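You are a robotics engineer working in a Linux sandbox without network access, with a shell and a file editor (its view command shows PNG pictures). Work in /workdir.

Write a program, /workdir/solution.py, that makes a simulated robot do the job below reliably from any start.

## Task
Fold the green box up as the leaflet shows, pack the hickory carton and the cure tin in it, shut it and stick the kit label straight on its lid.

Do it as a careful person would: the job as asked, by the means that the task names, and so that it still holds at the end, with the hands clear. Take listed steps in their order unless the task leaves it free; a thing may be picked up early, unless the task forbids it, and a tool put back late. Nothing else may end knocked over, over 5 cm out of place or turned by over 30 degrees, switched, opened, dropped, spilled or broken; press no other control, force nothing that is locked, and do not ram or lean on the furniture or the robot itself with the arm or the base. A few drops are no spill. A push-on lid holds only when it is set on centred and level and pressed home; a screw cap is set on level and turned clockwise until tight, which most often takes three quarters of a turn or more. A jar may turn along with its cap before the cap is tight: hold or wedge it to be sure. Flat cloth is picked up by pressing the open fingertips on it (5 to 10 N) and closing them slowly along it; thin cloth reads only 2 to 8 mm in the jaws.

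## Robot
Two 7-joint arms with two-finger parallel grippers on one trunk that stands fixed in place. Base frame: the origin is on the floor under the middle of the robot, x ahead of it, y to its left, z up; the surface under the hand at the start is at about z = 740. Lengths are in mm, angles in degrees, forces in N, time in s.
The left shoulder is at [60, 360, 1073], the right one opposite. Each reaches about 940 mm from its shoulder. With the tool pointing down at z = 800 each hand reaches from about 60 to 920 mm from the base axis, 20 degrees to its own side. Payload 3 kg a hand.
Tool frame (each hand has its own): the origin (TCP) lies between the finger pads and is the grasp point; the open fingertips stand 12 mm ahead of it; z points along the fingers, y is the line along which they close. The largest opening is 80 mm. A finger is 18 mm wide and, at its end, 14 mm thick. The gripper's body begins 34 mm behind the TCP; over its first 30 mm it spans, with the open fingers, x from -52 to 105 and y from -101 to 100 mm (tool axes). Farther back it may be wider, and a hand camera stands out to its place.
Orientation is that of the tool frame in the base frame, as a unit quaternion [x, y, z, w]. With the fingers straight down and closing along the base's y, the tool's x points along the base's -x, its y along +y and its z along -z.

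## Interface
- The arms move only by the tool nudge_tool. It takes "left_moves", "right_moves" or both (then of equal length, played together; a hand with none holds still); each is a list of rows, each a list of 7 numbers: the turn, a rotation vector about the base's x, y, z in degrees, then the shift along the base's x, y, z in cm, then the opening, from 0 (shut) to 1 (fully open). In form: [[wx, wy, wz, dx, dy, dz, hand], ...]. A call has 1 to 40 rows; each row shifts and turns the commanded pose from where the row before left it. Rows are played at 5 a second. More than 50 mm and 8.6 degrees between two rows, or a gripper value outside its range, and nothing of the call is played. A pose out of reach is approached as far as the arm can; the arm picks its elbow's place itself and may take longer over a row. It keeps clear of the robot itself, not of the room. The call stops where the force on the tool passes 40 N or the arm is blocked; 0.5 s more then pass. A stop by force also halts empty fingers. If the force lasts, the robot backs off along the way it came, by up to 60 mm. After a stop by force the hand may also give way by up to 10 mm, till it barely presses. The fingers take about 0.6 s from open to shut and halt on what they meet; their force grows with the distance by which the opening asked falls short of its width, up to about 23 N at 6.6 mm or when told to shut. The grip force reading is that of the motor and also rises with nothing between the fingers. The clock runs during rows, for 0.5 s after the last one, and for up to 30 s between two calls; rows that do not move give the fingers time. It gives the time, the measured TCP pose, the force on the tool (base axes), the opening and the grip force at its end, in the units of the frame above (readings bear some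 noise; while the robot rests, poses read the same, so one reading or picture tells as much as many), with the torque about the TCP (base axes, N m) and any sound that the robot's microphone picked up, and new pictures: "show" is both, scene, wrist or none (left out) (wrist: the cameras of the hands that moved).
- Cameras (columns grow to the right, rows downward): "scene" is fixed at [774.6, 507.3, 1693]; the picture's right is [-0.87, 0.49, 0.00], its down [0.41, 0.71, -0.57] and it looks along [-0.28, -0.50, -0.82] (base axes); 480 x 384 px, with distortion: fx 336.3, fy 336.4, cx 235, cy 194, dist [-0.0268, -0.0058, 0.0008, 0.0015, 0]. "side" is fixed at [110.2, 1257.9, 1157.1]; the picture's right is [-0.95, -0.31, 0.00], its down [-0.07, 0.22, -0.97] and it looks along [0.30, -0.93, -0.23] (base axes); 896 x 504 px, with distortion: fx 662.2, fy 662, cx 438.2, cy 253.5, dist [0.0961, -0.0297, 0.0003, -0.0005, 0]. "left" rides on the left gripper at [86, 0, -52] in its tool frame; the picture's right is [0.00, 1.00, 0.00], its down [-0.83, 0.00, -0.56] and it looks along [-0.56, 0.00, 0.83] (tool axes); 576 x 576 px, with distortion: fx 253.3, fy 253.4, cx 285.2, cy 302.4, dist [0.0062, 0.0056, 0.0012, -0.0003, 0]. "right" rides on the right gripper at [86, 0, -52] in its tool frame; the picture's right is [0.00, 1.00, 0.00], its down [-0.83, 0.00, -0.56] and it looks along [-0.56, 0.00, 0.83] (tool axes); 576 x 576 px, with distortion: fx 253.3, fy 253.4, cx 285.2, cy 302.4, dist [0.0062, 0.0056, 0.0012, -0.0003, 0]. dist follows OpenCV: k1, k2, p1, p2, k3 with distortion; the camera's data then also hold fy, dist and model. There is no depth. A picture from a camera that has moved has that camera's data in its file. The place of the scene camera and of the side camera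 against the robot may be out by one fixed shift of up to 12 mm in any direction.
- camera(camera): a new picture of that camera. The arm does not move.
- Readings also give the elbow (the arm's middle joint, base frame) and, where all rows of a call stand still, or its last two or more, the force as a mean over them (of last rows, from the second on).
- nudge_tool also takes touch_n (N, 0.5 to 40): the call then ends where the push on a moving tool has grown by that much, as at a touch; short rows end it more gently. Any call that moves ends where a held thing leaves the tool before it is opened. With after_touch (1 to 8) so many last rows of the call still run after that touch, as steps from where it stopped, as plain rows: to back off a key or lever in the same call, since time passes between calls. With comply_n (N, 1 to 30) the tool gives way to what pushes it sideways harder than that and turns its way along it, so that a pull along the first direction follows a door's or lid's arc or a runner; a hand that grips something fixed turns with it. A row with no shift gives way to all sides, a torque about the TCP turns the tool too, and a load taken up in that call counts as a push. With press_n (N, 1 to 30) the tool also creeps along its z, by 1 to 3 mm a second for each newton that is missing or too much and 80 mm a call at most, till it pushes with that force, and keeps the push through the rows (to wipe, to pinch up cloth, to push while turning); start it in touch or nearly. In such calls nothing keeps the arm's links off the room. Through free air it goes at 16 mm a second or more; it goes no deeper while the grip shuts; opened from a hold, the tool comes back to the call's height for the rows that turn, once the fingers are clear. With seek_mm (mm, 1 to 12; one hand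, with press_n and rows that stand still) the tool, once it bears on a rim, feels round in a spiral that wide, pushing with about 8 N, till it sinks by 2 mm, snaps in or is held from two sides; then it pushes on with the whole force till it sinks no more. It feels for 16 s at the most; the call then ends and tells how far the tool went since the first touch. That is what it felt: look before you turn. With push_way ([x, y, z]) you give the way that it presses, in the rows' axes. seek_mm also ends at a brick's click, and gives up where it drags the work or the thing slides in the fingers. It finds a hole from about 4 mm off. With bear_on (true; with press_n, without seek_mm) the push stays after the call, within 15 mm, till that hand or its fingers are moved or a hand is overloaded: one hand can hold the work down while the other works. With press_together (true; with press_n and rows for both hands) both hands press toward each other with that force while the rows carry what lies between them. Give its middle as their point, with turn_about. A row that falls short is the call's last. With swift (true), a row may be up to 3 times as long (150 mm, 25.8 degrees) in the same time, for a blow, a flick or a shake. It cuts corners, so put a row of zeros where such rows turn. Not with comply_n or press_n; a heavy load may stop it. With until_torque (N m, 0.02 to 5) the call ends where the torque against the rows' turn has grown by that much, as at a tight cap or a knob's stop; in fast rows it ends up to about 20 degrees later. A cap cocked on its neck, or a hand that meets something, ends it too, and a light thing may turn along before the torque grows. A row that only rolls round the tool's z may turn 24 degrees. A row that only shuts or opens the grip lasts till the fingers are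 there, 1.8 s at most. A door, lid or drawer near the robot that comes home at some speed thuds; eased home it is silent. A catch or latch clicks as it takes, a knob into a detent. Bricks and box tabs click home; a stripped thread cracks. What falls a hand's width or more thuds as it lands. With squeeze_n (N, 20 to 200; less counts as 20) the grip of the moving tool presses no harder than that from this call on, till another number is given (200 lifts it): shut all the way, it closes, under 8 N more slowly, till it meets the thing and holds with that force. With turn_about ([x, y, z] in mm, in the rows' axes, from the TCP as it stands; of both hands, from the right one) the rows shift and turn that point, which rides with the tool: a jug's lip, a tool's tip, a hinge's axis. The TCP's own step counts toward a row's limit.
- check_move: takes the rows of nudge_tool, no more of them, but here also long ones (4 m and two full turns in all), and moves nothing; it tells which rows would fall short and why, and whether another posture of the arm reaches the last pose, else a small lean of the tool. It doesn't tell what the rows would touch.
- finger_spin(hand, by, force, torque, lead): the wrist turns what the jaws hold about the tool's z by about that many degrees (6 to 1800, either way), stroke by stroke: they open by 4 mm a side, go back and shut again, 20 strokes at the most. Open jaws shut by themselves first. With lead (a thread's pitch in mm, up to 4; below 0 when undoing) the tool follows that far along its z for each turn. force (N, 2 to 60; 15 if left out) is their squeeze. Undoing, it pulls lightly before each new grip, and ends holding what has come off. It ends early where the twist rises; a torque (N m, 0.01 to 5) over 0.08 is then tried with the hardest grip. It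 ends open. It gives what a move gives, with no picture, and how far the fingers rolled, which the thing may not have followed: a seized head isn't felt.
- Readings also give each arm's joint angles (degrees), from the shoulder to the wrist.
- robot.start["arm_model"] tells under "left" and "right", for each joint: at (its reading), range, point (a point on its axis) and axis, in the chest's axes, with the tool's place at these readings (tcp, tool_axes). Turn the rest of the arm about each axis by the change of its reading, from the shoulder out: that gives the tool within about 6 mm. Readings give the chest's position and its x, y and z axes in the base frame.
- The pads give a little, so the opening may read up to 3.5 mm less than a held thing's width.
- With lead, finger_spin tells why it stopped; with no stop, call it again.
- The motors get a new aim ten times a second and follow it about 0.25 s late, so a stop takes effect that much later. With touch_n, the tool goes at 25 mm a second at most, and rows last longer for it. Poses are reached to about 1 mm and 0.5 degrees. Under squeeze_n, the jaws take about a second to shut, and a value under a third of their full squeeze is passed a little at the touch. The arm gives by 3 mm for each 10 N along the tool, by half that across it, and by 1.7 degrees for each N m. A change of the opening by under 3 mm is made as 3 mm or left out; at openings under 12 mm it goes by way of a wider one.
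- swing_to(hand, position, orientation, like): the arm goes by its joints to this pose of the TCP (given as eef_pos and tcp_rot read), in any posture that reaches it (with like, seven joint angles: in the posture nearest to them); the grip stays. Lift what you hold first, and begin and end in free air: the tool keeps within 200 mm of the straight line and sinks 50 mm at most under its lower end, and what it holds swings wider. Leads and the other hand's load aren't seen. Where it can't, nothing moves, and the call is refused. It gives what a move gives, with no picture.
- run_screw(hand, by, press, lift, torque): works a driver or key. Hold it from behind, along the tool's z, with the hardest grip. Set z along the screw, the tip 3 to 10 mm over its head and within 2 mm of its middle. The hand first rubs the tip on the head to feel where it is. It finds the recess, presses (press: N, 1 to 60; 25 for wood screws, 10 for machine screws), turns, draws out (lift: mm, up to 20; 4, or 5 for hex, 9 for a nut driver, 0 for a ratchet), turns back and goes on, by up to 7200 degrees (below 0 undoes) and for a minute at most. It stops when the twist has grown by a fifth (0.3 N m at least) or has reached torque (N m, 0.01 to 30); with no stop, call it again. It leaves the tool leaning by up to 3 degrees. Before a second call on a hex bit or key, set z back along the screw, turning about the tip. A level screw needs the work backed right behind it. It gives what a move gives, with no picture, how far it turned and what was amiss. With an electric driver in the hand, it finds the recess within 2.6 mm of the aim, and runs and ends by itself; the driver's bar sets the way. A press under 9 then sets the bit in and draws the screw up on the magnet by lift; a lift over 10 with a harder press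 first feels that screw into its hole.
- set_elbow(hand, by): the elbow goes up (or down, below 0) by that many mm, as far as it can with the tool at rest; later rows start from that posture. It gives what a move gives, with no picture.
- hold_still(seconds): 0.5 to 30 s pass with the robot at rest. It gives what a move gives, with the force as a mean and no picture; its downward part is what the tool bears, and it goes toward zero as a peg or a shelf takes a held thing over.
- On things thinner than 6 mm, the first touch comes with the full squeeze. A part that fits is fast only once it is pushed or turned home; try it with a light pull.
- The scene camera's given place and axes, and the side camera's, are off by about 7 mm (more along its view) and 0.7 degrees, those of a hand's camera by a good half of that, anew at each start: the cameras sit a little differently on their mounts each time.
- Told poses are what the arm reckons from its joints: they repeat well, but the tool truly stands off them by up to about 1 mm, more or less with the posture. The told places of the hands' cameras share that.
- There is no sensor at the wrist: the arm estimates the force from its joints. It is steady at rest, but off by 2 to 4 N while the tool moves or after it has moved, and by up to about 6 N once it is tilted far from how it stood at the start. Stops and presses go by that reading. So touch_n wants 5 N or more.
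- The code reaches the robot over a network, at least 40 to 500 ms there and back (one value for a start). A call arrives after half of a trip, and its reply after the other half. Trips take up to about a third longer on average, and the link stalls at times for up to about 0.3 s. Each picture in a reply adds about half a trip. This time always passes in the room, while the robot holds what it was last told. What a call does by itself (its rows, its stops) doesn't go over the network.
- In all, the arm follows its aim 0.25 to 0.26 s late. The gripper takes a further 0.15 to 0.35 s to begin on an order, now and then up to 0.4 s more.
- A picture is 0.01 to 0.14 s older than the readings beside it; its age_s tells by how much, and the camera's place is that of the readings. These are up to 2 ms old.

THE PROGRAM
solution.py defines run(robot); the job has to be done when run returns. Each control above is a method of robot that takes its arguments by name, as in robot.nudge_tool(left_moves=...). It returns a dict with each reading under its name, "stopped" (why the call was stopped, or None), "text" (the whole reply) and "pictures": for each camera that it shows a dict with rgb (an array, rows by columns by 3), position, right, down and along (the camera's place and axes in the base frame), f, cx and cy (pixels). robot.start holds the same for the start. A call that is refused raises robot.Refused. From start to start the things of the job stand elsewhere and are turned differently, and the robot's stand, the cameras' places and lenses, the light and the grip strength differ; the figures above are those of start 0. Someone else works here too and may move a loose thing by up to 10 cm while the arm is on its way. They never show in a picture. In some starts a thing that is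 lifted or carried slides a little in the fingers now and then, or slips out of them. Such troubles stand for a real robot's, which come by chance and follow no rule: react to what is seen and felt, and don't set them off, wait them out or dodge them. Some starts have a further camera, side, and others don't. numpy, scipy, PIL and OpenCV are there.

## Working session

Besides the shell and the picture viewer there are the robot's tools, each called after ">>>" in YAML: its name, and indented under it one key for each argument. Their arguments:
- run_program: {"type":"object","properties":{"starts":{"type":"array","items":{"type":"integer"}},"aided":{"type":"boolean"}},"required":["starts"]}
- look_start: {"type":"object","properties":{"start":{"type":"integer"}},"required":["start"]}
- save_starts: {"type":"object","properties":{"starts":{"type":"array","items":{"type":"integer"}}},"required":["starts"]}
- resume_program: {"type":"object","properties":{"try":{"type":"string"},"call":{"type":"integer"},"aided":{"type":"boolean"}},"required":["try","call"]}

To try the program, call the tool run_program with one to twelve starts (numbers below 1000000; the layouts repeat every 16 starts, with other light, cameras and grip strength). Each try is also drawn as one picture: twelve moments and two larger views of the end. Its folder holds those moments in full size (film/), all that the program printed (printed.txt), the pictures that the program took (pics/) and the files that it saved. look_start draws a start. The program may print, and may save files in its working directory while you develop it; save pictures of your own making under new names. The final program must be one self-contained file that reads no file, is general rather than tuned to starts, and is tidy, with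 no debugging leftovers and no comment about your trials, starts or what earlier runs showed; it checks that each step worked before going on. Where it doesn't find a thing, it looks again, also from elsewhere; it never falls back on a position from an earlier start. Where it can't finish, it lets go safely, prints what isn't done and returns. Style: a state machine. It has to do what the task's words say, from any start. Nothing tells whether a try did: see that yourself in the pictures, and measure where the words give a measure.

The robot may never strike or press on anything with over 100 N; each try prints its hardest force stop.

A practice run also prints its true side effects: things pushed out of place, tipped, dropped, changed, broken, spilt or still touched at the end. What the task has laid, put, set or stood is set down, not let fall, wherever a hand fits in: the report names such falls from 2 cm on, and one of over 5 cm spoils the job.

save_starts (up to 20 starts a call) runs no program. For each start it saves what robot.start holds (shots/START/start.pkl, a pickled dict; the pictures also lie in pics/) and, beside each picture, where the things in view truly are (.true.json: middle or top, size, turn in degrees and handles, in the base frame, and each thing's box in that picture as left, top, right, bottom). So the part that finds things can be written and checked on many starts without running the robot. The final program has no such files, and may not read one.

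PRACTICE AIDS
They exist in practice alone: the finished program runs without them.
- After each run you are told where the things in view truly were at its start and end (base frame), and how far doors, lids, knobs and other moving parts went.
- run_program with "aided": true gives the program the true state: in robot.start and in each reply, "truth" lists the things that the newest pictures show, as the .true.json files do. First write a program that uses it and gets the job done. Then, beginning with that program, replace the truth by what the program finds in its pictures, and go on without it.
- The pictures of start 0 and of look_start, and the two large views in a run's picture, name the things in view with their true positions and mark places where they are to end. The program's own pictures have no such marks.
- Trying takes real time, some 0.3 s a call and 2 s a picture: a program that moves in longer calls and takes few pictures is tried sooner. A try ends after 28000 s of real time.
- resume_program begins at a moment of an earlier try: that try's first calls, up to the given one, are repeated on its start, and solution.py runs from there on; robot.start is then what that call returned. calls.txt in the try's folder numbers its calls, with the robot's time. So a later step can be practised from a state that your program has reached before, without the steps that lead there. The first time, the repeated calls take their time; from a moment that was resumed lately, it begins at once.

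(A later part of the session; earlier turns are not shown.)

```bash
cd /workdir; cat src/e_folds.py
```

```text
# ---------------------------------------------------------------- moves on the box, in its own frame

FRONT_CREASE = vec(0, -HALF_V, CARD / 2)
BACK_CREASE = vec(0, HALF_V, CARD / 2)
LID_CREASE = BACK_CREASE + Z * WALL_HEIGHT
ROLL_V = -28.0  # where a side wall is rolled, clear of the upright lid
FLOOR_HOLD = (-40, 32), rot(X, -40) * FORWARD, 26  # spot, turn and force of the hand that pins the floor


def lean(angle, toward=0):
    """Tips the top of the tool toward a heading."""
    return rot(rot(Z, toward).apply(Y), angle)


def ray(angle):
    """The direction at an angle over the table, from +v toward -v."""
    return vec(0, cos(angle), sin(angle))


def hold_down(arms, side, spot, turn, force):
    """Pin the card to the table with the open fingertips."""
    arms.one(side, [way((*spot, 14), turn, 80)], step=45)
    if not arms.one(side, [way((*spot, -5), turn, 80)], step=2, touch_n=5):
        raise Trouble("no card under the fingers")
    arms.press(side, force, rows=5, bear_on=True)


def pinch(arms, side, thickest=8):
    arms.one(side, [jaws(0)] * 2)
    if not 0.8 < arms.gap(side) < thickest:
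        raise Trouble(f"the {HAND[side]} hand has {arms.gap(side):.1f} mm in its jaws")


def unpinch(arms, side, *shifts):
    """Open the jaws, draw the hand back and then shift it, with u counted toward its own side."""
    clear = drawn_back(arms.at(side), 45)
    arms.one(side, [jaws(45)] * 3 + [clear] + [moved(clear, side * u, v, z) for u, v, z in shifts])


def leave_front_wall(arms, side):
    unpinch(arms, side, (0, -35, 15), (150, -35, 45))


def leave_tuck(arms, side):
    unpinch(arms, side, (200, 0, 40))


def pinch_front_wall(arms, side, angle, u=60, tilt=10):
    """Take the front wall from above and stand it upright. Gives the grip."""
    grip = way((u, -HALF_V, 42), lean(tilt) * OUTWARD, 56)
    wall = -HALF_V - 42 * cos(angle) / 2
    arms.sided(side, [way((200, -100, 240), grip.turn, 56), way((u + 15, -100, 140), grip.turn),
                      way((u, wall - 2, 82), grip.turn)], step=35)
    arms.ease_in(side, [mirrored(side, way((u, wall, 42), grip.turn))])
    arms.sided(side, [grip])
    pinch(arms, side)
    return mirrored(side, grip._replace(gap=0))


def carry_box(arms, side, grip, pose):
    """Slide the pinched box to a pose, which becomes the frame."""
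    arms.one(side, [moved(grip, 0, 0, 4)], step=4)
    arms.frame = pose
    arms.one(side, [moved(grip, 0, 0, 4)], step=15, angle=4)
    arms.one(side, [grip], step=2)


def prise_front_wall(arms, angle):
    """Push a corner of the fingers against the edge of the low wall and lift the wall by friction.

    Gives the v of the wall's crease, for the blank slides a little.
    """
    turn, toe, u, crease = rot(Z, 20) * FORWARD, vec(-9, -14, 0), 12, -HALF_V

    def on_edge(wall, radius, tilt=0):
        spot = vec(u, crease, table - under) + radius * ray(180 - wall)
        return way(vec(*spot[:2], max(spot[2], table)), rot(X, tilt) * turn, spot=toe)

    arms.one(RIGHT, [way((u, -45, 70), turn, 0), way((u, -45, 8), turn)], step=45)
    arms.one(RIGHT, [way((u, -45, 3.5), turn)], step=4)
    arms.press(RIGHT, 6)
    table, under = arms.at(RIGHT).tip[2] - CARD - 0.4, 5 * (angle > 0)
    arms.one(RIGHT, [way((u, -45, 12 + 90 * sin(angle)), turn), way((u, -140, 12 + 90 * sin(angle)), turn, spot=toe)])
    hold_down(arms, LEFT, *FLOOR_HOLD)
    for _ in range(3):
        radius = WALL_HEIGHT - 5
        arms.one(RIGHT, [on_edge(angle, radius + 14), STILL], step=5)
        idle = arms.force(RIGHT)[1]
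        for _ in range(6):
            arms.one(RIGHT, [on_edge(angle, radius), STILL], step=4, loaded=True)
            push = idle - arms.force(RIGHT)[1]
            if push > 7:
                break
            radius -= max(1.5, 0.7 * (8 - push))
        shift = (arms.at(RIGHT).tip + turn.apply(toe))[1] + WALL_HEIGHT * cos(angle) - crease
        crease, radius = crease + shift, radius + shift
        arms.one(RIGHT, [on_edge(wall, radius) for wall in (1, 2, 3, 4, 5.5, 7, *range(9, 46, 3)) if wall > angle],
                 step=4, loaded=True)
        if idle - arms.force(RIGHT)[1] > 3.5:
            arms.one(RIGHT, [on_edge(wall, np.interp(wall, (50, 80), (radius, 54)), (wall - 45) / 3)
                             for wall in range(48, 81, 4)], step=5, loaded=True)
            return crease
        arms.one(RIGHT, [way((u, crease - 80, z), turn, spot=toe) for z in (45, 12)], step=15)
    raise Trouble("the front wall does not come up")


def fold_front_wall(arms, angle):
    """The left hand pins the floor; the right one bends the front wall far past upright."""
    def behind(wall, radius):
        turn = rot(X, np.interp(wall, (40, 130), (0, 28))) * FORWARD
        spot = vec(55, crease, CARD / 2) + radius * ray(180 - wall) + CARD / 2 * ray(270 - wall)
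        return way(spot, turn, 0, (-9, 0, 0))

    holder = FLOOR_HOLD[1]
    arms.both({LEFT: [way((-130, 60, 240), FORWARD, 80), way((-70, 65, 110), holder)],
               RIGHT: [way((150, -60, 240), FORWARD, 0), way((30, -90, 110), rot(Z, 20) * FORWARD)]}, step=45)
    if angle < 44:
        crease = prise_front_wall(arms, angle * (angle > 5))
        arms.one(RIGHT, [behind(76, 55)], step=10, loaded=True)
    else:
        crease = -HALF_V
        hold_down(arms, LEFT, *FLOOR_HOLD)
        arms.one(RIGHT, [behind(55, 105), behind(25, 65)] + [behind(wall, 55) for wall in range(35, 77, 7)], step=15)
    arms.one(RIGHT, [behind(wall, 55) for wall in range(83, 133, 7)], step=10, loaded=True)
    for wall in (145, 151, 156, 160, 163, 166, 169, 172, 175):
        arms.one(RIGHT, [behind(wall, 55), STILL], step=10, loaded=True)
        if np.linalg.norm(arms.force(RIGHT)) > 19:
            break
    arms.one(RIGHT, [behind(wall, 55) for wall in range(130, 55, -12)] + [behind(60, 120)], step=15)
    arms.one(LEFT, [way((-60, 50, 110), holder), way((-150, 40, 200), FORWARD)], step=40)


def crease_back_wall(arms, grip):
    """The left hand pins the lid; the right one lifts the floor by the front wall, about the back crease."""
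    def lifted(angle):
        return swung(swung(grip, FRONT_CREASE, X, min(0.75 * angle, 44)), BACK_CREASE, X, -angle)

    holder = lean(15, 180) * upright(180)
    arms.one(LEFT, [way((-60, 215, 110), holder, 80)], step=40)
    hold_down(arms, LEFT, (-60, 215), holder, 21)
    arms.one(RIGHT, [lifted(angle) for angle in np.linspace(0, 78, 19)[1:]], step=14, loaded=True)
    arms.one(RIGHT, [lifted(angle) for angle in range(78, 39, -6)], step=20, loaded=True)
    arms.one(LEFT, [way((-65, 215, 40), holder), way((-220, 210, 170), holder)], step=40)
    arms.one(RIGHT, [lifted(angle) for angle in range(36, -1, -6)], step=20, loaded=True)
    leave_front_wall(arms, RIGHT)


def fold_back_wall(arms, slope):
    """The right hand pins a side flap; the left one draws the lid over by its far edge."""
    def behind(angle):
        turn = rot(X, np.interp(angle, (45, 80), (10, 0))) * FORWARD
        overlap = np.interp(angle, (35, 90), (34, 24))
        spot = vec(-20, HALF_V, 0) + 252 * ray(angle) - overlap * (Z if angle < 90 else ray(angle))
        return way(spot, turn, 0, (9, 0, 0))

    holder = lean(12) * OUTWARD
    start = moved(behind(slope), 0, 25, 0)
    arms.both({LEFT: [way((-150, 120, 330), FORWARD, 0), moved(start, 0, -10, 75)],
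               RIGHT: [way((222, 0, 130), holder, 80)]}, step=45)
    hold_down(arms, RIGHT, (222, 0), holder, 20)
    arms.one(LEFT, [start, behind(slope)], step=20)
    arms.one(LEFT, [behind(angle) for angle in np.linspace(slope, 156, 24)[1:]], step=28, loaded=True)
    arms.one(LEFT, [behind(angle) for angle in range(145, 49, -8)] + [moved(behind(49), 0, 0, 110)], step=36)
    arms.one(RIGHT, [way((230, 0, 120), holder)], step=40)


def fold_back_ear(arms, side, wall):
    """One finger goes behind the ear and takes it in, past its place."""
    def behind(ear, off=0):
        tilt = wall if off else wall + min(14, 90 - wall) * cos(ear)
        spot = BACK_CREASE + WALL_U * X + rot(X, tilt).apply(42 * Y + rot(Y, -ear).apply((50, 0, -10 - off)))
        turn = lean(35, np.interp(ear, (30, 95), (0, -30))) * upright(np.interp(ear, (5, 95), (0, -90)))
        return way(spot, turn, 70, (0, -42, 0))

    start = behind(0, 14)
    arms.sided(side, [moved(start, 45, 0, 130), moved(start, 45, 0, 20), start], step=35)
    arms.sided(side, [behind(ear) for ear in range(10, 151, 10)], step=15, angle=8.5, loaded=True)
    arms.sided(side, [behind(ear) for ear in range(135, 78, -14)] + [moved(behind(80), 25, -15, 60)], step=20)


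def fold_front_ear(arms, side):
    def before(ear, off=0):
        normal = rot(Z, ear).apply(-Y)
        spot = vec(WALL_U, -HALF_V, 42) + rot(Z, ear).apply(46 * X)
        return way(spot + normal * (CARD / 2 + finger_extent(FORWARD, normal) + off), lean(12) * FORWARD, 0)

    start = before(-40, 8)
    arms.sided(side, [moved(start, 20, 0, 75), moved(start, 0, 0, 45), start], step=35)
    arms.sided(side, [before(ear) for ear in range(-30, 161, 10)], step=15, loaded=True)
    arms.sided(side, [before(ear) for ear in range(144, 79, -16)] + [moved(before(80), 30, 0, 80)], step=25)


def raise_side_flap(arms, side, grip, wall_is_loose):
    """The other hand tips the box by the front wall, so that a finger gets under the flap and creases it."""
    def under(u, v, z, tilt=40):
        return way((u, v, z), lean(tilt) * FORWARD, 80, (0, -40, 0))

    def swing(angle):
        return under(HALF_U + 118 * cos(angle), np.interp(angle, (20, 70), (-35, -5)), CARD / 2 + 118 * sin(angle),
                     np.interp(angle, (20, 90), (40, 15)))

    arms.sided(side, [under(275, -35, 130), under(275, -35, 14)], step=35)
    tipped = swung(swung(grip, FRONT_CREASE, X, 24 * wall_is_loose), HALF_V * Y, X, -24)
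    arms.one(-side, [tipped], step=15)
    arms.sided(side, [under(226, -35, 14)], step=15)
    arms.one(-side, [grip], step=10)
    arms.press(-side, 10, bear_on=True)
    arms.sided(side, [swing(angle) for angle in range(14, 95, 8)], step=20, loaded=True)
    arms.sided(side, [swing(angle) for angle in range(85, 39, -9)] + [moved(swing(40), 30, 0, 70)], step=25)


def astride_wall(u, z, tilt, gap):
    """The jaws astride a side wall, the outer finger's inner face at u."""
    return way((u, ROLL_V, z), lean(tilt) * FORWARD, gap, (0, -gap / 2, 0))


def behind_flap(u, z):
    """The back of the inner finger at (u, z)."""
    return way((u, ROLL_V, z), lean(14) * FORWARD, 42, (0, 35, 0))


def over_wall(angle):
    """Behind the inner wall where it stands at an angle over the side wall's top."""
    radius = np.interp(angle, (20, 80), (42, 48))
    return behind_flap(104 - radius * cos(angle), 68 + radius * sin(angle))


def curl_side_flap(arms, side):
    """Push the flap up with the back of a finger, and begin to roll its end over the ears."""
    def up(angle):
        return behind_flap(HALF_U + 114 * cos(angle), CARD / 2 + 114 * sin(angle))

    arms.sided(side, [behind_flap(245, 170), behind_flap(240, 60), up(31)], step=35)
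    arms.sided(side, [up(angle) for angle in range(40, 91, 10)], step=22, loaded=True)
    arms.sided(side, [over_wall(angle) for angle in (80, 70, 60, 50, 40)], step=10, loaded=True)


def gather_side_flap(arms, side):
    """Draw a flap that is curled already, but has sprung open, back over the ears."""
    arms.sided(side, [behind_flap(245, 170), behind_flap(125, 130), behind_flap(125, 90)], step=35)
    arms.sided(side, [behind_flap(118, 68), behind_flap(90, 66), behind_flap(66, 66)], step=8, loaded=True)


def seat_side_wall(arms, side):
    """Close the jaws on the curled flap and press it down. Gives True where its tabs are home."""
    def play(*keys):
        arms.sided(side, [w for key in keys for w in (astride_wall(*key), STILL)], step=6, loaded=True, giving=True)

    arms.sided(side, [over_wall(20), over_wall(12), astride_wall(112, 45, 10, 42), astride_wall(112, 34, 0, 42)],
               step=7, loaded=True)
    clicks = arms.clicks
    for outer in (110, 111.5, 108.5, 110):
        # Leaning inward, the inner finger lifts the wall, so that its tabs ride over the floor.
        play((113, 30, -8, 32), (113, 30, -10, 24), (113, 30, -10, 19), (112, 30, -8, 14))
        play((outer + 1, 30, -4, 10), (outer, 28, 0, 10))
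        if arms.gap(side) < 11:
            arms.press(side, 22, rows=8, giving=True)
            play((outer + 2, arms.at(side).tip[2] + 5, 0, 14))
            arms.press(side, 16, rows=6, giving=True)
            if arms.clicks > clicks or arms.at(side).tip[2] < 22.4:
                return True
    return False


def leave_side_wall(arms, side):
    arms.one(side, [moved(arms.at(side), 0, 0, 10)] + [jaws(28)] * 2, giving=True)
    arms.sided(side, [astride_wall(119, 100, 0, 28), way((220, -40, 170), FORWARD)])


def on_tuck(back, slope, tuck, gap, u=0):
    """Astride the tuck flap, for given angles of the back wall, the lid over the table and the tuck."""
    spot = BACK_CREASE + u * X + WALL_HEIGHT * ray(back) + LID_LENGTH * ray(slope) + 34 * ray(slope + tuck)
    return way(spot, rot(X, max(slope + tuck, 72) - 90) * OUTWARD, gap)


def hold_by_tuck(arms, side, box, back, slope, u=0):
    """Pinch the tuck, bring the back wall and the lid to the given angles and lean on them."""
    now, goal = vec(box["back"], box.lid_slope, box["tuck"]), vec(back, slope, 0)
    start = on_tuck(*now, 64, u)
    above = drawn_back(start, 50)
    arms.sided(side, [way((220, 40, 310), OUTWARD, 64), way((u + 40, above.tip[1] - 20, 290), above.turn), above, start],
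               step=35)
    pinch(arms, side)
    steps = int(np.abs(goal - now).max() / 5) + 2
    arms.sided(side, [on_tuck(*angles, 0, u) for angles in np.linspace(now, goal, steps)[1:]], step=15)
    arms.press(side, 7, bear_on=True)


def fold_wing(arms, side, slope):
    """Hook the wing, take it round to the lid's inner face and squeeze it flat there."""
    tilt = rot(X, slope - 90)

    def hooked(wing):
        radius, finger = (46, 49) if wing < 90 else (np.interp(wing, (90, 120), (32, 44)), 35)
        spot = LID_CREASE + LID_U * X + tilt.apply(rot(Z, -wing).apply((radius, CARD / 2, 76)))
        return way(spot, tilt * lean(np.interp(wing, (60, 120), (55, 74))) * OUTWARD, 70, (0, finger, 0))

    def astride(u, gap):
        return way(LID_CREASE + LID_U * X + tilt.apply((u, -2, 76)), hooked(128).turn, gap)

    start, clear = hooked(-14), way((260, 40, 280), OUTWARD)
    arms.sided(side, [clear, moved(start, 70, 0, 50), moved(start, 40, 0, 0), start], step=35, angle=8.5)
    arms.sided(side, [hooked(wing) for wing in (0, 15, 30, 45, 60, 75, 89, 100, 114, 128)], step=12, loaded=True)
    for gap in (40, 22, 11):
        arms.sided(side, [astride(-27, gap), STILL, STILL], step=12, loaded=True)
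    arms.sided(side, [astride(-27, 60), STILL, STILL, astride(20, 60), astride(80, 60)], step=12)
    arms.sided(side, [clear], step=35, angle=8.5)


def fold_tuck(arms, side, u):
    """With the tuck in the jaws, lay the lid back under it until the crease is bent past square."""
    arms.sided(side, [on_tuck(90, 88 - 66 * t, 106 * t, 0, u) for t in np.linspace(0, 1, 21)[1:]], step=20, loaded=True)
    arms.sided(side, [on_tuck(90, 22 + 43 * t, 106 - 56 * min(1, 1.3 * t), 0, u) for t in np.linspace(0, 1, 9)[1:]],
               step=20, loaded=True)


def shut_lid(arms, slope, tuck):
    """The left hand bends the tuck under and steers it in behind the front wall; the right one backs the box."""
    def driving(lid, flap, tilt, gap=None):
        corner, turn = LID_CREASE + LID_LENGTH * ray(lid), rot(X, tilt) * OUTWARD
        outer = corner + CARD / 2 * ray(lid + flap - 90)
        if gap is None:
            normal = ray(lid - 90)
            gap = (corner + CARD / 2 * normal - outer - 35 * ray(lid + flap)) @ normal / (ray(tilt) @ normal)
        extra = 14 if lid + flap < 179 + tilt else 0
        return way(outer + (35 + extra) * ray(lid + flap), turn, gap, (0, gap / 2 + extra, 0))

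    def drive(old, new, steps):
        arms.sided(LEFT, [driving(*key) for key in np.linspace(old, new, steps + 1)[1:]], step=8, loaded=True)

    def on_lid(lid, gap, tilt):
        spot = LID_CREASE + 86 * ray(lid) + CARD / 2 * ray(lid - 90)
        return way(spot, rot(X, tilt) * OUTWARD, gap, (0, -gap / 2, 0))

    backstop = rot(Y, 20) * rot(X, -32) * upright(90)
    start = driving(slope, tuck - 15, 0, 70)
    arms.one(RIGHT, [way((330, 60, 200), upright(45), 80)], step=35)
    arms.sided(LEFT, [way((200, 20, 320), OUTWARD, 70), moved(start, 0, 0, 45), start], step=35)
    drive((slope, tuck - 15, 0, 70), (slope, tuck, 0, 70), 2)
    drive((slope, tuck, 0, 70), (88, tuck + 10, 0, 70), 5)
    drive((88, tuck + 10, 0, 70), (100, 78, 0, 70), 5)
    drive((100, 80, 0, 70), (122, 88, 12, 70), 5)
    arms.one(RIGHT, [way(spot, backstop) for spot in ((190, 105, 130), (100, 105, 70), (20, 100, 42), (20, 75, 42))])
    drive((122, 88, 12, 70), (130, 95, 15, 56), 4)
    drive((130, 95, 15), (140, 115, 20), 5)
    drive((140, 115, 20), (149, 115, 25), 3)
    drive((149, 115, 25), (157, 115, 28), 3)
    drive((157, 115, 28), (164, 110, 28), 3)
    arms.sided(LEFT, [on_lid(*key) for key in np.linspace((165, 52, 28), (167, 70, 24), 5)], step=8, loaded=True)
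    arms.sided(LEFT, [on_lid(171, 70, 20), on_lid(175, 70, 16), on_lid(179, 70, 12)], step=6, loaded=True)
    arms.one(RIGHT, [way((20, 100, 45), backstop), way((190, 105, 130), backstop), way((260, 60, 220), upright(45))])
    arms.press(LEFT, 12, rows=8)
    arms.sided(LEFT, [way((0, -75, 120), OUTWARD), way((60, -75, 200), OUTWARD)], step=20)


# ---------------------------------------------------------------- moves with the other things

ITEM_GRIP = lean(-8) * OUTWARD
LABEL_SPOT = vec(19, 0, WALL_HEIGHT + CARD)  # where the leaflet shows it, in the box frame


def label_hand(label):
    """The hand that gets at the label's free end, and its turn: leaning to its own side if that is far."""
    distance = {side: np.linalg.norm(placed(label.pose, -26 * Y)[:2] - SHOULDER[side]) for side in SIDES}
    side = RIGHT if distance[RIGHT] > 355 else LEFT
    return side, lean(np.clip((distance[side] - 750) / 2.5, 0, 30)) * OUTWARD


def peel_label(arms, side, turn):
    """In the label's frame: bend its free end up with one finger, pinch it and peel it off its backing."""
    def astride(v, z, gap=80):
        return way((0, v, z), rot(X, 13) * turn, gap, (0, gap / 2, 0))

    arms.sided(side, [astride(-68, 130), astride(-68, 90)])
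    arms.ease_in(side, [mirrored(side, astride(v, 63)) for v in (-68, -56)])
    arms.sided(side, [astride(*spot) for spot in ((-53, 65), (-49, 69), (-44, 74), (-39, 79), (-33, 84), (-28, 87))], step=3)
    arms.sided(side, [astride(-28, 87, gap) for gap in (72, 64, 56, 48, 40, 32, 24, 16, 8, 0, 0)])
    arms.sided(side, [astride(-24, 104, 0)], step=4)
    arms.sided(side, [astride(-12, 140, 0)], step=6)
    arms.sided(side, [astride(0, 180, 0), way((-30, 0, 205), turn)], step=10)


def press_on_lid(arms, side, v, turn, gap, stay=False):
    """Press the label on the lid with the fingertips."""
    u = LABEL_SPOT[0]
    arms.one(side, [way((u, v, 85), turn, gap), STILL, way((u, v, 73), turn)], step=25)
    if not arms.one(side, [way((u, v, 56), turn)], step=3, touch_n=6):
        raise Trouble("no lid under the fingers")
    arms.press(side, 10, bear_on=stay)
    if not stay:
        arms.one(side, [way((u, v, 85), turn)], step=15)


def lay_label(arms, side, turn, free_length):
    """Set the label's far edge on the lid, have the other hand press it there and slide out from under it."""
    straight, presser = mirrored(side, way((0, 0, 0), turn)).turn, rot(X, -26) * upright(90)
    turn, edge = rot(X, 45) * straight, LABEL_SPOT + Y * LABEL_LENGTH / 2

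    def lowered(angle, short=0):
        return way(edge + (free_length - short) * ray(180 - angle), turn, 0)

    arms.one(side, [way((edge[0], 0, 220), straight), moved(lowered(52, -2), 0, 0, 30)], step=20)
    arms.one(-side, [way((-side * 210, 90, 220), upright(90 + 45 * side), 0), way((edge[0], 90, 125), presser)], step=40)
    arms.one(side, [lowered(52, -2)], step=6)
    arms.one(side, [lowered(45), lowered(38), lowered(30, 0.5), lowered(22, 1), lowered(17, 2), lowered(12, 3)], step=4)
    press_on_lid(arms, -side, 42, presser, 0, stay=True)
    arms.one(side, [jaws(20)] * 3)
    arms.one(side, [way((edge[0], -36, 86), turn), way((edge[0], -75, 88), turn)], step=3)
    arms.one(side, [way((edge[0], -90, 130), turn), way((side * 110, -70, 220), upright(90 - 90 * side)),
                    way((side * 280, 20, 260), upright(90 - 90 * side))])
    arms.one(-side, [moved(arms.at(-side), 0, 0, 20)])
    for v, gap in ((45, 40), (22, 20), (0, 40), (-22, 20), (-45, 40)):
        press_on_lid(arms, -side, v, upright(90), gap)
```

```bash
cd /workdir; cat src/f_job.py
```

```text
# ---------------------------------------------------------------- the job

class Job:
    """The state machine. Each state looks, hands over if its part is done, and else acts and comes again."""

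    VISITS = 7

    def __init__(self, robot):
        self.arms = Arms(robot)
        self.mounts = {side: np.zeros(6) for side in SIDES}
        self.visits = Counter()
        self.box = self.room = self.label = None
        self.edge = 0.0        # the x of the table's near edge
        self.lies = {}
        self.packed = set()
        self.views = []        # the pictures of the last look
        self.worked = []       # creases that were bent since the last look
        self.fresh = False     # nothing was touched since the last look
        self.taken_from = None  # the grip at which the carried item was picked up

    def run(self, state=None):
        state = state or self.survey
        while state:
            self.visits[state] += 1
            if self.visits[state] > self.VISITS:
                print(f"Not done: could not {state.__doc__}, so the steps after it were left out too.")
                break
            try:
                state = state()
            except Trouble as trouble:
                print(f"{state.__name__}: {trouble}")
                self.let_go()
        self.let_go()

    def let_go(self):
        """Put back what is carried, open both hands and take them up."""
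        arms = self.arms
        arms.frame, self.fresh = TABLE, False
        for side in sorted(SIDES, key=lambda side: -arms.at(side).tip[2]):
            try:
                if side == LEFT and self.taken_from and arms.gap(LEFT) > arms.asked_gap[LEFT] + 1.5:
                    rise = max(0, 115 - arms.at(LEFT).tip[2])
                    arms.one(LEFT, [moved(arms.at(LEFT), 0, 0, rise), moved(self.taken_from, 0, 0, 100)], step=20)
                    self.set_down(self.taken_from, 80)
                if arms.at(side).tip[2] < 290:
                    clear = drawn_back(arms.at(side), 50)
                    above = moved(clear, 0, 0, max(0, 290 - clear.tip[2]))
                    arms.one(side, [jaws(arms.gap(side) + 24)] * 3 + [clear, above], step=20)
                arms.unwind(side)
            except Trouble as trouble:
                print(f"letting go: {trouble}")
        self.taken_from = None

    # ------------------------------------------------------------ looking

    def snap(self, paths, step=45):
        """Play {side: waypoints}, come to rest and give the views of these hands."""
        self.arms.both({side: path + [STILL] * 2 for side, path in paths.items()}, step, 8.4, show="wrist")
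        return [View(self.arms, side, self.mounts[side]) for side in paths]

    def lookout(self, side, v=20):
        """The way to a place from which this hand's camera sees the whole box."""
        goal, here = mirrored(side, way((250, v, 360), lean(20) * OUTWARD, 80)), self.arms.at(side)
        path = []
        if here.tip[2] < 280:
            path.append(Way(vec(side * max(side * here.tip[0], 230), max(here.tip[1], -30), 290)))
        if (goal.turn * here.turn.inv()).magnitude() > np.radians(130):
            path.append(way((side * 230, v, 320), FORWARD))
        return path + [goal]

    def look(self):
        """Measure the box with both hand cameras, and make its frame the arms' frame."""
        box, arms = self.box, self.arms
        if not self.fresh:
            views = []
            for v in (20, -70, 110):
                middle = placed(box.pose, MIDDLE * (box["back"] < 30))
                arms.frame = vec(np.clip(middle[0] - 60 * (box["back"] < 30), 420, 600), np.clip(middle[1], 0, 210), WORK_YAW)
                views = self.snap({side: self.lookout(side, v) for side in SIDES})
                if follow_box(box, views, self.worked) > 0.5:
                    break
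                if box["back"] < 30 and (blank := find_blank(views)):
                    box.state[:3] = blank.pose
            else:
                raise Trouble("the box does not look as it should")
            for side in SIDES:
                arms.unwind(side)
            self.worked, self.fresh, self.views = [], True, views
        arms.frame = box.pose.copy()
        return box

    def bend(self, creases):
        """Note what the creases should come to in the move that follows."""
        for crease, angle in creases.items():
            self.box[crease] = angle
        self.worked, self.fresh = self.worked + list(creases), False

    def bring_box(self, side, grip, goal):
        if self.is_off(goal, 8, 2):
            self.box.state[:3] = goal
            carry_box(self.arms, side, grip, goal)
        self.fresh = False

    def stands_at(self, goal):
        """Whether the box, its walls rolled, stands at this pose. If not, it is taken there."""
        if not self.is_off(goal, 25, 6):
            return True
        self.bring_box(RIGHT, pinch_front_wall(self.arms, RIGHT, 90, 36), goal)
        leave_front_wall(self.arms, RIGHT)
        return False

    def is_off(self, goal, distance, angle):
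        pose = self.box.pose
        return np.linalg.norm(pose[:2] - goal[:2]) > distance or abs(wrap(pose[2] - goal[2])) > angle

    @property
    def flat_pose(self):
        return vec(self.edge + 165, WORK_Y[LEFT], WORK_YAW)

    @property
    def work_x(self):
        return float(np.clip(500, self.edge + 85, self.edge + 235))

    def work_pose(self, side):
        return vec(self.work_x, WORK_Y[side], WORK_YAW)

    @property
    def shut_pose(self):
        return vec(self.work_x, *SHUT_PLACE[label_hand(self.label)[0]])

    # ------------------------------------------------------------ states

    def survey(self):
        """find the things on the table"""
        again = self.visits[self.survey] - 1
        self.arms.frame, views = vec(35 * (again % 3), 45 * wrap(again, 3), 0), []
        for left, right in (((400, 300, 180), (400, -150, 180)), ((540, 330, 90), (540, -100, 120)),
                            ((540, 200, 269), (540, -200, 270))):
            views += self.snap({side: [way((x, y, 300), upright(heading), 80)]
                                for side, (x, y, heading) in zip(SIDES, (left, right))})
        self.box = find_blank(views)
        if self.box is None:
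            raise Trouble("the blank is not in sight")
        spread = np.r_[20, 20, 10, np.zeros(len(SLOT))]
        fit_edges(self.box, views, spread, (12, 8))
        if fit_edges(self.box, views, spread, mounts=list(self.mounts.values())) < 0.7:
            raise Trouble("the blank is not clearly seen")
        self.edge = find_table_edge(views)
        self.label = find_label(views, self.edge)
        self.lies = {item: find_item(item, views, self.edge) for item in ITEMS}
        if self.label is None or None in self.lies.values():
            raise Trouble("the label, the carton or the tin is not in sight")
        self.room = Room(views, self.edge, self.box.hulls() + [footprint(lie) for lie in self.lies.values()],
                         [placed(self.label.pose, FEEDER)])
        self.arms.one(LEFT, [way((500, 300, 300), upright(180))], step=45, angle=8.4)
        return self.clear_table

    def clear_table(self):
        """move the carton and the tin out of the way"""
        banned = work_area(slide_paths(self.box.pose, self.flat_pose), self.work_x)
        in_way = [item for item in ITEMS if (banned & Plan.cover([footprint(self.lies[item], -8)])).any()]
        if not in_way:
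            return self.place_blank
        item = max(in_way, key=lambda item: self.lies[item].pose[1])
        lie = self.locate(item)
        others = Plan.cover([footprint(self.lies[other], 45) for other in ITEMS if other != item])
        goal = parking_place(lie, banned | others, self.room, self.edge)
        if goal is None:
            raise Trouble(f"there is no room for the {item.name}")
        height = self.pick(item, 17, 34)
        place = way((*goal[:2], height), rot(Z, goal[2]) * ITEM_GRIP)
        self.arms.one(LEFT, [moved(place, 0, 0, 34)])
        self.lies[item] = Lie(goal, lie.size)
        self.set_down(place, 80)
        self.locate(item)
        return self.clear_table

    def place_blank(self):
        """slide the blank to where it is folded"""
        arms = self.arms
        self.look()
        if not self.is_off(self.flat_pose, 20, 5) and abs(self.box.pose[0] - self.flat_pose[0]) < 10:
            return self.raise_front
        plan = next_cage(slide_paths(self.box.pose, self.flat_pose), self.room)
        if plan is None:
            raise Trouble("there is no way to get at the blank")
        cage, poses = plan

        def caged(stages):
            return {side: [way(in_notch(edges, pose[None], turn, play)[0] + Z * z, turn, 0) for pose, z, play in stages]
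                    for side, (edges, turn) in cage.items()}

        arms.frame, self.fresh = TABLE, False
        arms.both(caged([(poses[0], 150, 9)]), step=45, angle=8.4)
        for side in SIDES:
            arms.unwind(side, 30)
        arms.both(caged([(poses[0], 14, 9)]), step=45)
        arms.both(caged([(poses[0], 0.9, 9), (poses[0], 0.9, 3)]), step=3)
        arms.both(caged([(pose, 0.9, 3) for pose in poses[1:]]), step=11, loaded=True)
        self.box.state[:3] = poses[-1]
        arms.both(caged([(poses[-1], 3, 8), (poses[-1], 150, 8)]), step=40)
        return self.place_blank

    def raise_front(self):
        """fold up the front wall"""
        box = self.look()
        if box["front"] > 58:
            return self.raise_back
        if box["front"] < 12 and self.is_off(self.flat_pose, 26, 8):
            return self.place_blank
        angle = box["front"]
        self.bend({"front": 86, ("front ear", LEFT): -24, ("front ear", RIGHT): -24})
        fold_front_wall(self.arms, angle)
        return self.raise_front

    def raise_back(self):
        """fold up the back wall"""
        arms, box = self.arms, self.look()
        if box["back"] > 52:
            return self.fold_ears
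        slope = box["back"] + 0.75 * box["lid"]
        if slope < 22:
            grip, slope = pinch_front_wall(arms, RIGHT, box["front"]), 27
            self.bring_box(RIGHT, grip, vec(min(self.work_x, self.edge + 175), WORK_Y[LEFT], WORK_YAW))
            self.bend({"back": slope})
            crease_back_wall(arms, grip)
        self.bend({"back": 64})
        fold_back_wall(arms, slope)
        return self.raise_back

    def fold_ears(self):
        """fold in the four ears"""
        arms, box = self.arms, self.look()
        for side in SIDES:
            ears = [ear for ear in ("back ear", "front ear") if box[ear, side] < 58]
            if ears:
                grip = pinch_front_wall(arms, -side, box["front"], 68, 17)
                self.bring_box(-side, grip, self.work_pose(side))
                arms.press(-side, 8, bear_on=True)
                self.bend({(ear, side): 78 for ear in ears})
                if "back ear" in ears:
                    fold_back_ear(arms, side, box["back"])
                if "front ear" in ears:
                    fold_front_ear(arms, side)
                leave_front_wall(arms, -side)
                return self.fold_ears
        return self.raise_sides

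    def raise_sides(self):
        """fold up the side walls"""
        arms, box = self.arms, self.look()
        for side in SIDES:
            if box["outer", side] < 30:
                grip = pinch_front_wall(arms, -side, box["front"])
                self.bring_box(-side, grip, self.work_pose(side))
                self.bend({("outer", side): 42})
                raise_side_flap(arms, side, grip, not box.firm)
                leave_front_wall(arms, -side)
                return self.raise_sides
        return self.roll_right

    def roll_right(self):
        """roll the right wall over its ears"""
        return self.roll(RIGHT, self.roll_right, self.roll_left)

    def roll_left(self):
        """roll the left wall over its ears"""
        return self.roll(LEFT, self.roll_left, self.pack)

    def is_rolled(self, side):
        return self.box["outer", side] > 80 and self.box["rim", side] + self.box["inner", side] > 160

    def roll(self, side, again, onward):
        arms, box = self.arms, self.look()
        if self.is_rolled(side):
            box.lock(side)
            return onward
        if box["outer", side] < 24:
            return self.raise_sides
        first, grip = not box.firm, None
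        if not first or self.is_off(self.work_pose(side), 30, 12):
            grip = pinch_front_wall(arms, -side, box["front"])
            self.bring_box(-side, grip, self.work_pose(side))
        if first and grip:
            leave_front_wall(arms, -side)
            return again
        if first:
            hold_by_tuck(arms, -side, box, 72, 86, 30)
        else:
            arms.press(-side, 10, bear_on=True)
        curled = box["rim", side] + box["inner", side] > 60
        self.bend({("outer", side): 50, ("rim", side): 45, ("inner", side): 60})
        (gather_side_flap if curled else curl_side_flap)(arms, side)
        if first:
            arms.press(-side, 7, path=[mirrored(-side, on_tuck(87, 101, 0, 0, 30))], step=8, bear_on=True)
        if seat_side_wall(arms, side):
            box.state[[SLOT[name, side] for name in ("outer", "rim", "inner", "front ear", "back ear")]] = 90
            box["front"] = box["back"] = 90
            self.worked = [("outer", side)]
            if first:
                self.bend({"lid": -8})
                arms.sided(-side, [on_tuck(87, slope, 0, 0, 30) for slope in (95, 88, 81, 74, 67, 60, 67, 74)], step=20)
        leave_side_wall(arms, side)
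        (leave_tuck if first else leave_front_wall)(arms, -side)
        return again

    def pack(self):
        """pack the carton and the tin"""
        arms, box = self.arms, self.look()
        self.packed |= {item for item in ITEMS if lies_in_box(item, self.views, box.pose)}
        for item, u in zip(ITEMS, (40, -40)):
            if item not in self.packed:
                self.fresh = False
                self.locate(item)
                height = self.pick(item, 10, 95)
                arms.frame = box.pose.copy()
                turn = lean(-np.sign(u) * 8) * rot(Z, -90) * ITEM_GRIP
                views = self.snap({LEFT: [way((-260, -25, height + 96), turn), way((u, -25, height + 96), turn)]}, 30)
                held = find_item(item, views, self.edge, 96)
                v = -25 - local(box.pose, held.pose * (1, 1, 0))[1] if held else 0
                arms.ease_in(LEFT, [way((u, v, height + 74), turn), way((u, v + 5, height + 39), turn)])
                self.set_down(way((u, v + 5, height + CARD + 6), turn), self.lies[item].size[1] + 12)
                arms.one(LEFT, [way((u, -30, 115), turn), way((-230, -30, 150), turn)])
                return self.pack
        return self.fold_wings

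    def fold_wings(self):
        """fold in the lid's wings"""
        arms, box = self.arms, self.look()
        sides = [side for side in SIDES if box["wing", side] < 66]
        if not sides:
            return self.fold_tuck
        side = sides[0]
        if self.stands_at(self.work_pose(side)):
            self.bend({("wing", side): 85})
            hold_by_tuck(arms, -side, box, 90, 101)
            fold_wing(arms, side, 101)
            leave_tuck(arms, -side)
        return self.fold_wings

    def fold_tuck(self):
        """crease the tuck flap"""
        arms, box = self.arms, self.look()
        if box["tuck"] > 35:
            return self.shut
        if self.stands_at(self.work_pose(RIGHT)):
            grip = pinch_front_wall(arms, LEFT, 90, 36)
            arms.press(LEFT, 10, bear_on=True)
            hold_by_tuck(arms, RIGHT, box, 90, 88, 45)
            self.bend({"lid": -28, "tuck": 53})
            fold_tuck(arms, RIGHT, 45)
            leave_tuck(arms, RIGHT)
            self.bring_box(LEFT, grip, self.shut_pose)
            leave_front_wall(arms, LEFT)
        return self.fold_tuck

    def shut(self):
        """shut the lid"""
        arms, box = self.arms, self.look()
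        if box.lid_slope > 168:
            return self.stick_label
        if not self.stands_at(self.shut_pose):
            return self.shut
        slope, tuck = box.lid_slope, box["tuck"]
        self.bend({"lid": 90})
        box["tuck"] = box["wing", LEFT] = box["wing", RIGHT] = 90
        shut_lid(arms, slope, tuck)
        return self.shut

    def stick_label(self):
        """stick the label on the lid"""
        arms, box = self.arms, self.look()
        self.fresh = False
        side, turn = self.face_label()
        peel_label(arms, side, turn)
        if fit_edges(Label(self.label.pose, self.label.state[3]), self.snap({side: []}), vec(3, 3, 2, 0)) > 0.6:
            raise Trouble("the label is still on its feeder")
        arms.frame = box.pose.copy()
        lay_label(arms, side, turn, 89)
        return self.finish

    def finish(self):
        """check the result"""
        if self.look().lid_slope < 168:
            print("Not done: the lid has come open again.")
        elif not self.label_on_lid():
            print("Not done: the label does not lie straight in its place on the lid.")

    # ------------------------------------------------------------ items and label

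    def face_label(self):
        """Measure the label from near by, and make its frame the arms' frame. Gives the hand and its turn."""
        arms = self.arms
        side, turn = label_hand(self.label)
        if side == LEFT:
            arms.frame = TABLE
            arms.one(RIGHT, [way((520, -400, 360), upright(270)), way((440, -760, 340), upright(270))], step=45)
            arms.one(LEFT, [way((440, 0, 280), upright(90))], step=45)
        arms.frame = self.label.pose.copy()
        views = self.snap({side: [mirrored(side, way((-30, 0, 205), turn, 80))]})
        if fit_edges(self.label, views, vec(6, 6, 3, 0)) < 0.6:
            arms.frame = TABLE
            for x, y in ((560, -200), (460, -80)):
                views += self.snap({side: [way((x, y, 300), upright(180 + 90 * side))]})
            self.label = find_label(views, self.edge) or self.label
            raise Trouble("the label is not where it was")
        arms.frame = self.label.pose.copy()
        return side, turn

    def label_on_lid(self):
        pose = self.box.pose
        label = Label(vec(*placed(pose, LABEL_SPOT)[:2], pose[2]), LABEL_SPOT[2])
        return fit_edges(label, self.views, vec(6, 6, 4, 0)) > 0.6 and abs(label.pose[2] - pose[2]) < 5

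    def locate(self, item):
        """Look at an item from near by; where it is gone, look for it all over the left of the table."""
        self.arms.frame, views = TABLE, []
        x, y = self.lies[item].pose[:2]
        for spot, heading in (((np.clip(x - 20, 400, 760), np.clip(y, 200, 620), 190), 180), ((450, 300, 300), 180),
                              ((600, 330, 300), 90), ((600, 200, 300), 180), ((600, 250, 300), 260)):
            views += self.snap({LEFT: [way(spot, upright(heading), 80)]})
            lie = find_item(item, views, self.edge)
            if lie:
                self.lies[item] = lie
                return lie
        raise Trouble(f"the {item.name} is not in sight")

    def pick(self, item, depth, lift):
        """Take an item across its width with the left hand and lift it. Gives the fingertips' height on it."""
        arms = self.arms
        for _ in range(3):
            pose, size = self.lies[item]
            headings = [180 + wrap(pose[2] + flip - 180) for flip in (0, 180)]
            heading = max((h for h in headings if 70 <= h <= 265),
                          key=lambda h: min(20, self.room.clearance(pose * (1, 1, 0) + hand_footprint(h)).min()) - abs(h - 180) / 100)
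            grip = way((*pose[:2], size[2] - depth), rot(Z, heading) * ITEM_GRIP, 80)
            lie = find_item(item, self.snap({LEFT: [moved(grip, 0, 0, depth + z) for z in (120, 60)]}), self.edge)
            if lie is None:
                self.locate(item)
                continue
            self.lies[item] = lie
            if np.linalg.norm(lie.pose[:2] - pose[:2]) < 8 and abs(wrap(lie.pose[2] - pose[2], 180)) < 6:
                break
        else:
            raise Trouble(f"the {item.name} does not keep still")
        arms.one(LEFT, [moved(grip, 0, 0, depth + 8)])
        arms.ease_in(LEFT, [grip])
        arms.one(LEFT, [jaws(size[1] - 6)] * 2)
        if abs(arms.gap(LEFT) - size[1] + 1.5) > 3:
            raise Trouble(f"the {item.name} is not in the jaws")
        self.taken_from = grip._replace(gap=None)
        arms.one(LEFT, [moved(self.taken_from, 0, 0, lift)])
        return grip.tip[2]

    def set_down(self, place, gap):
        """Lower the carried item until it stands, at place or a little above it, and let go."""
        arms = self.arms
        arms.one(LEFT, [moved(place, 0, 0, 14)])
        arms.one(LEFT, [moved(place, 0, 0, -1)], step=4, touch_n=6)
        arms.one(LEFT, [jaws(gap)] * 3 + [moved(place, 0, 0, 55)._replace(gap=gap)])
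        self.taken_from = None


def run(robot):
    Job(robot).run()
```

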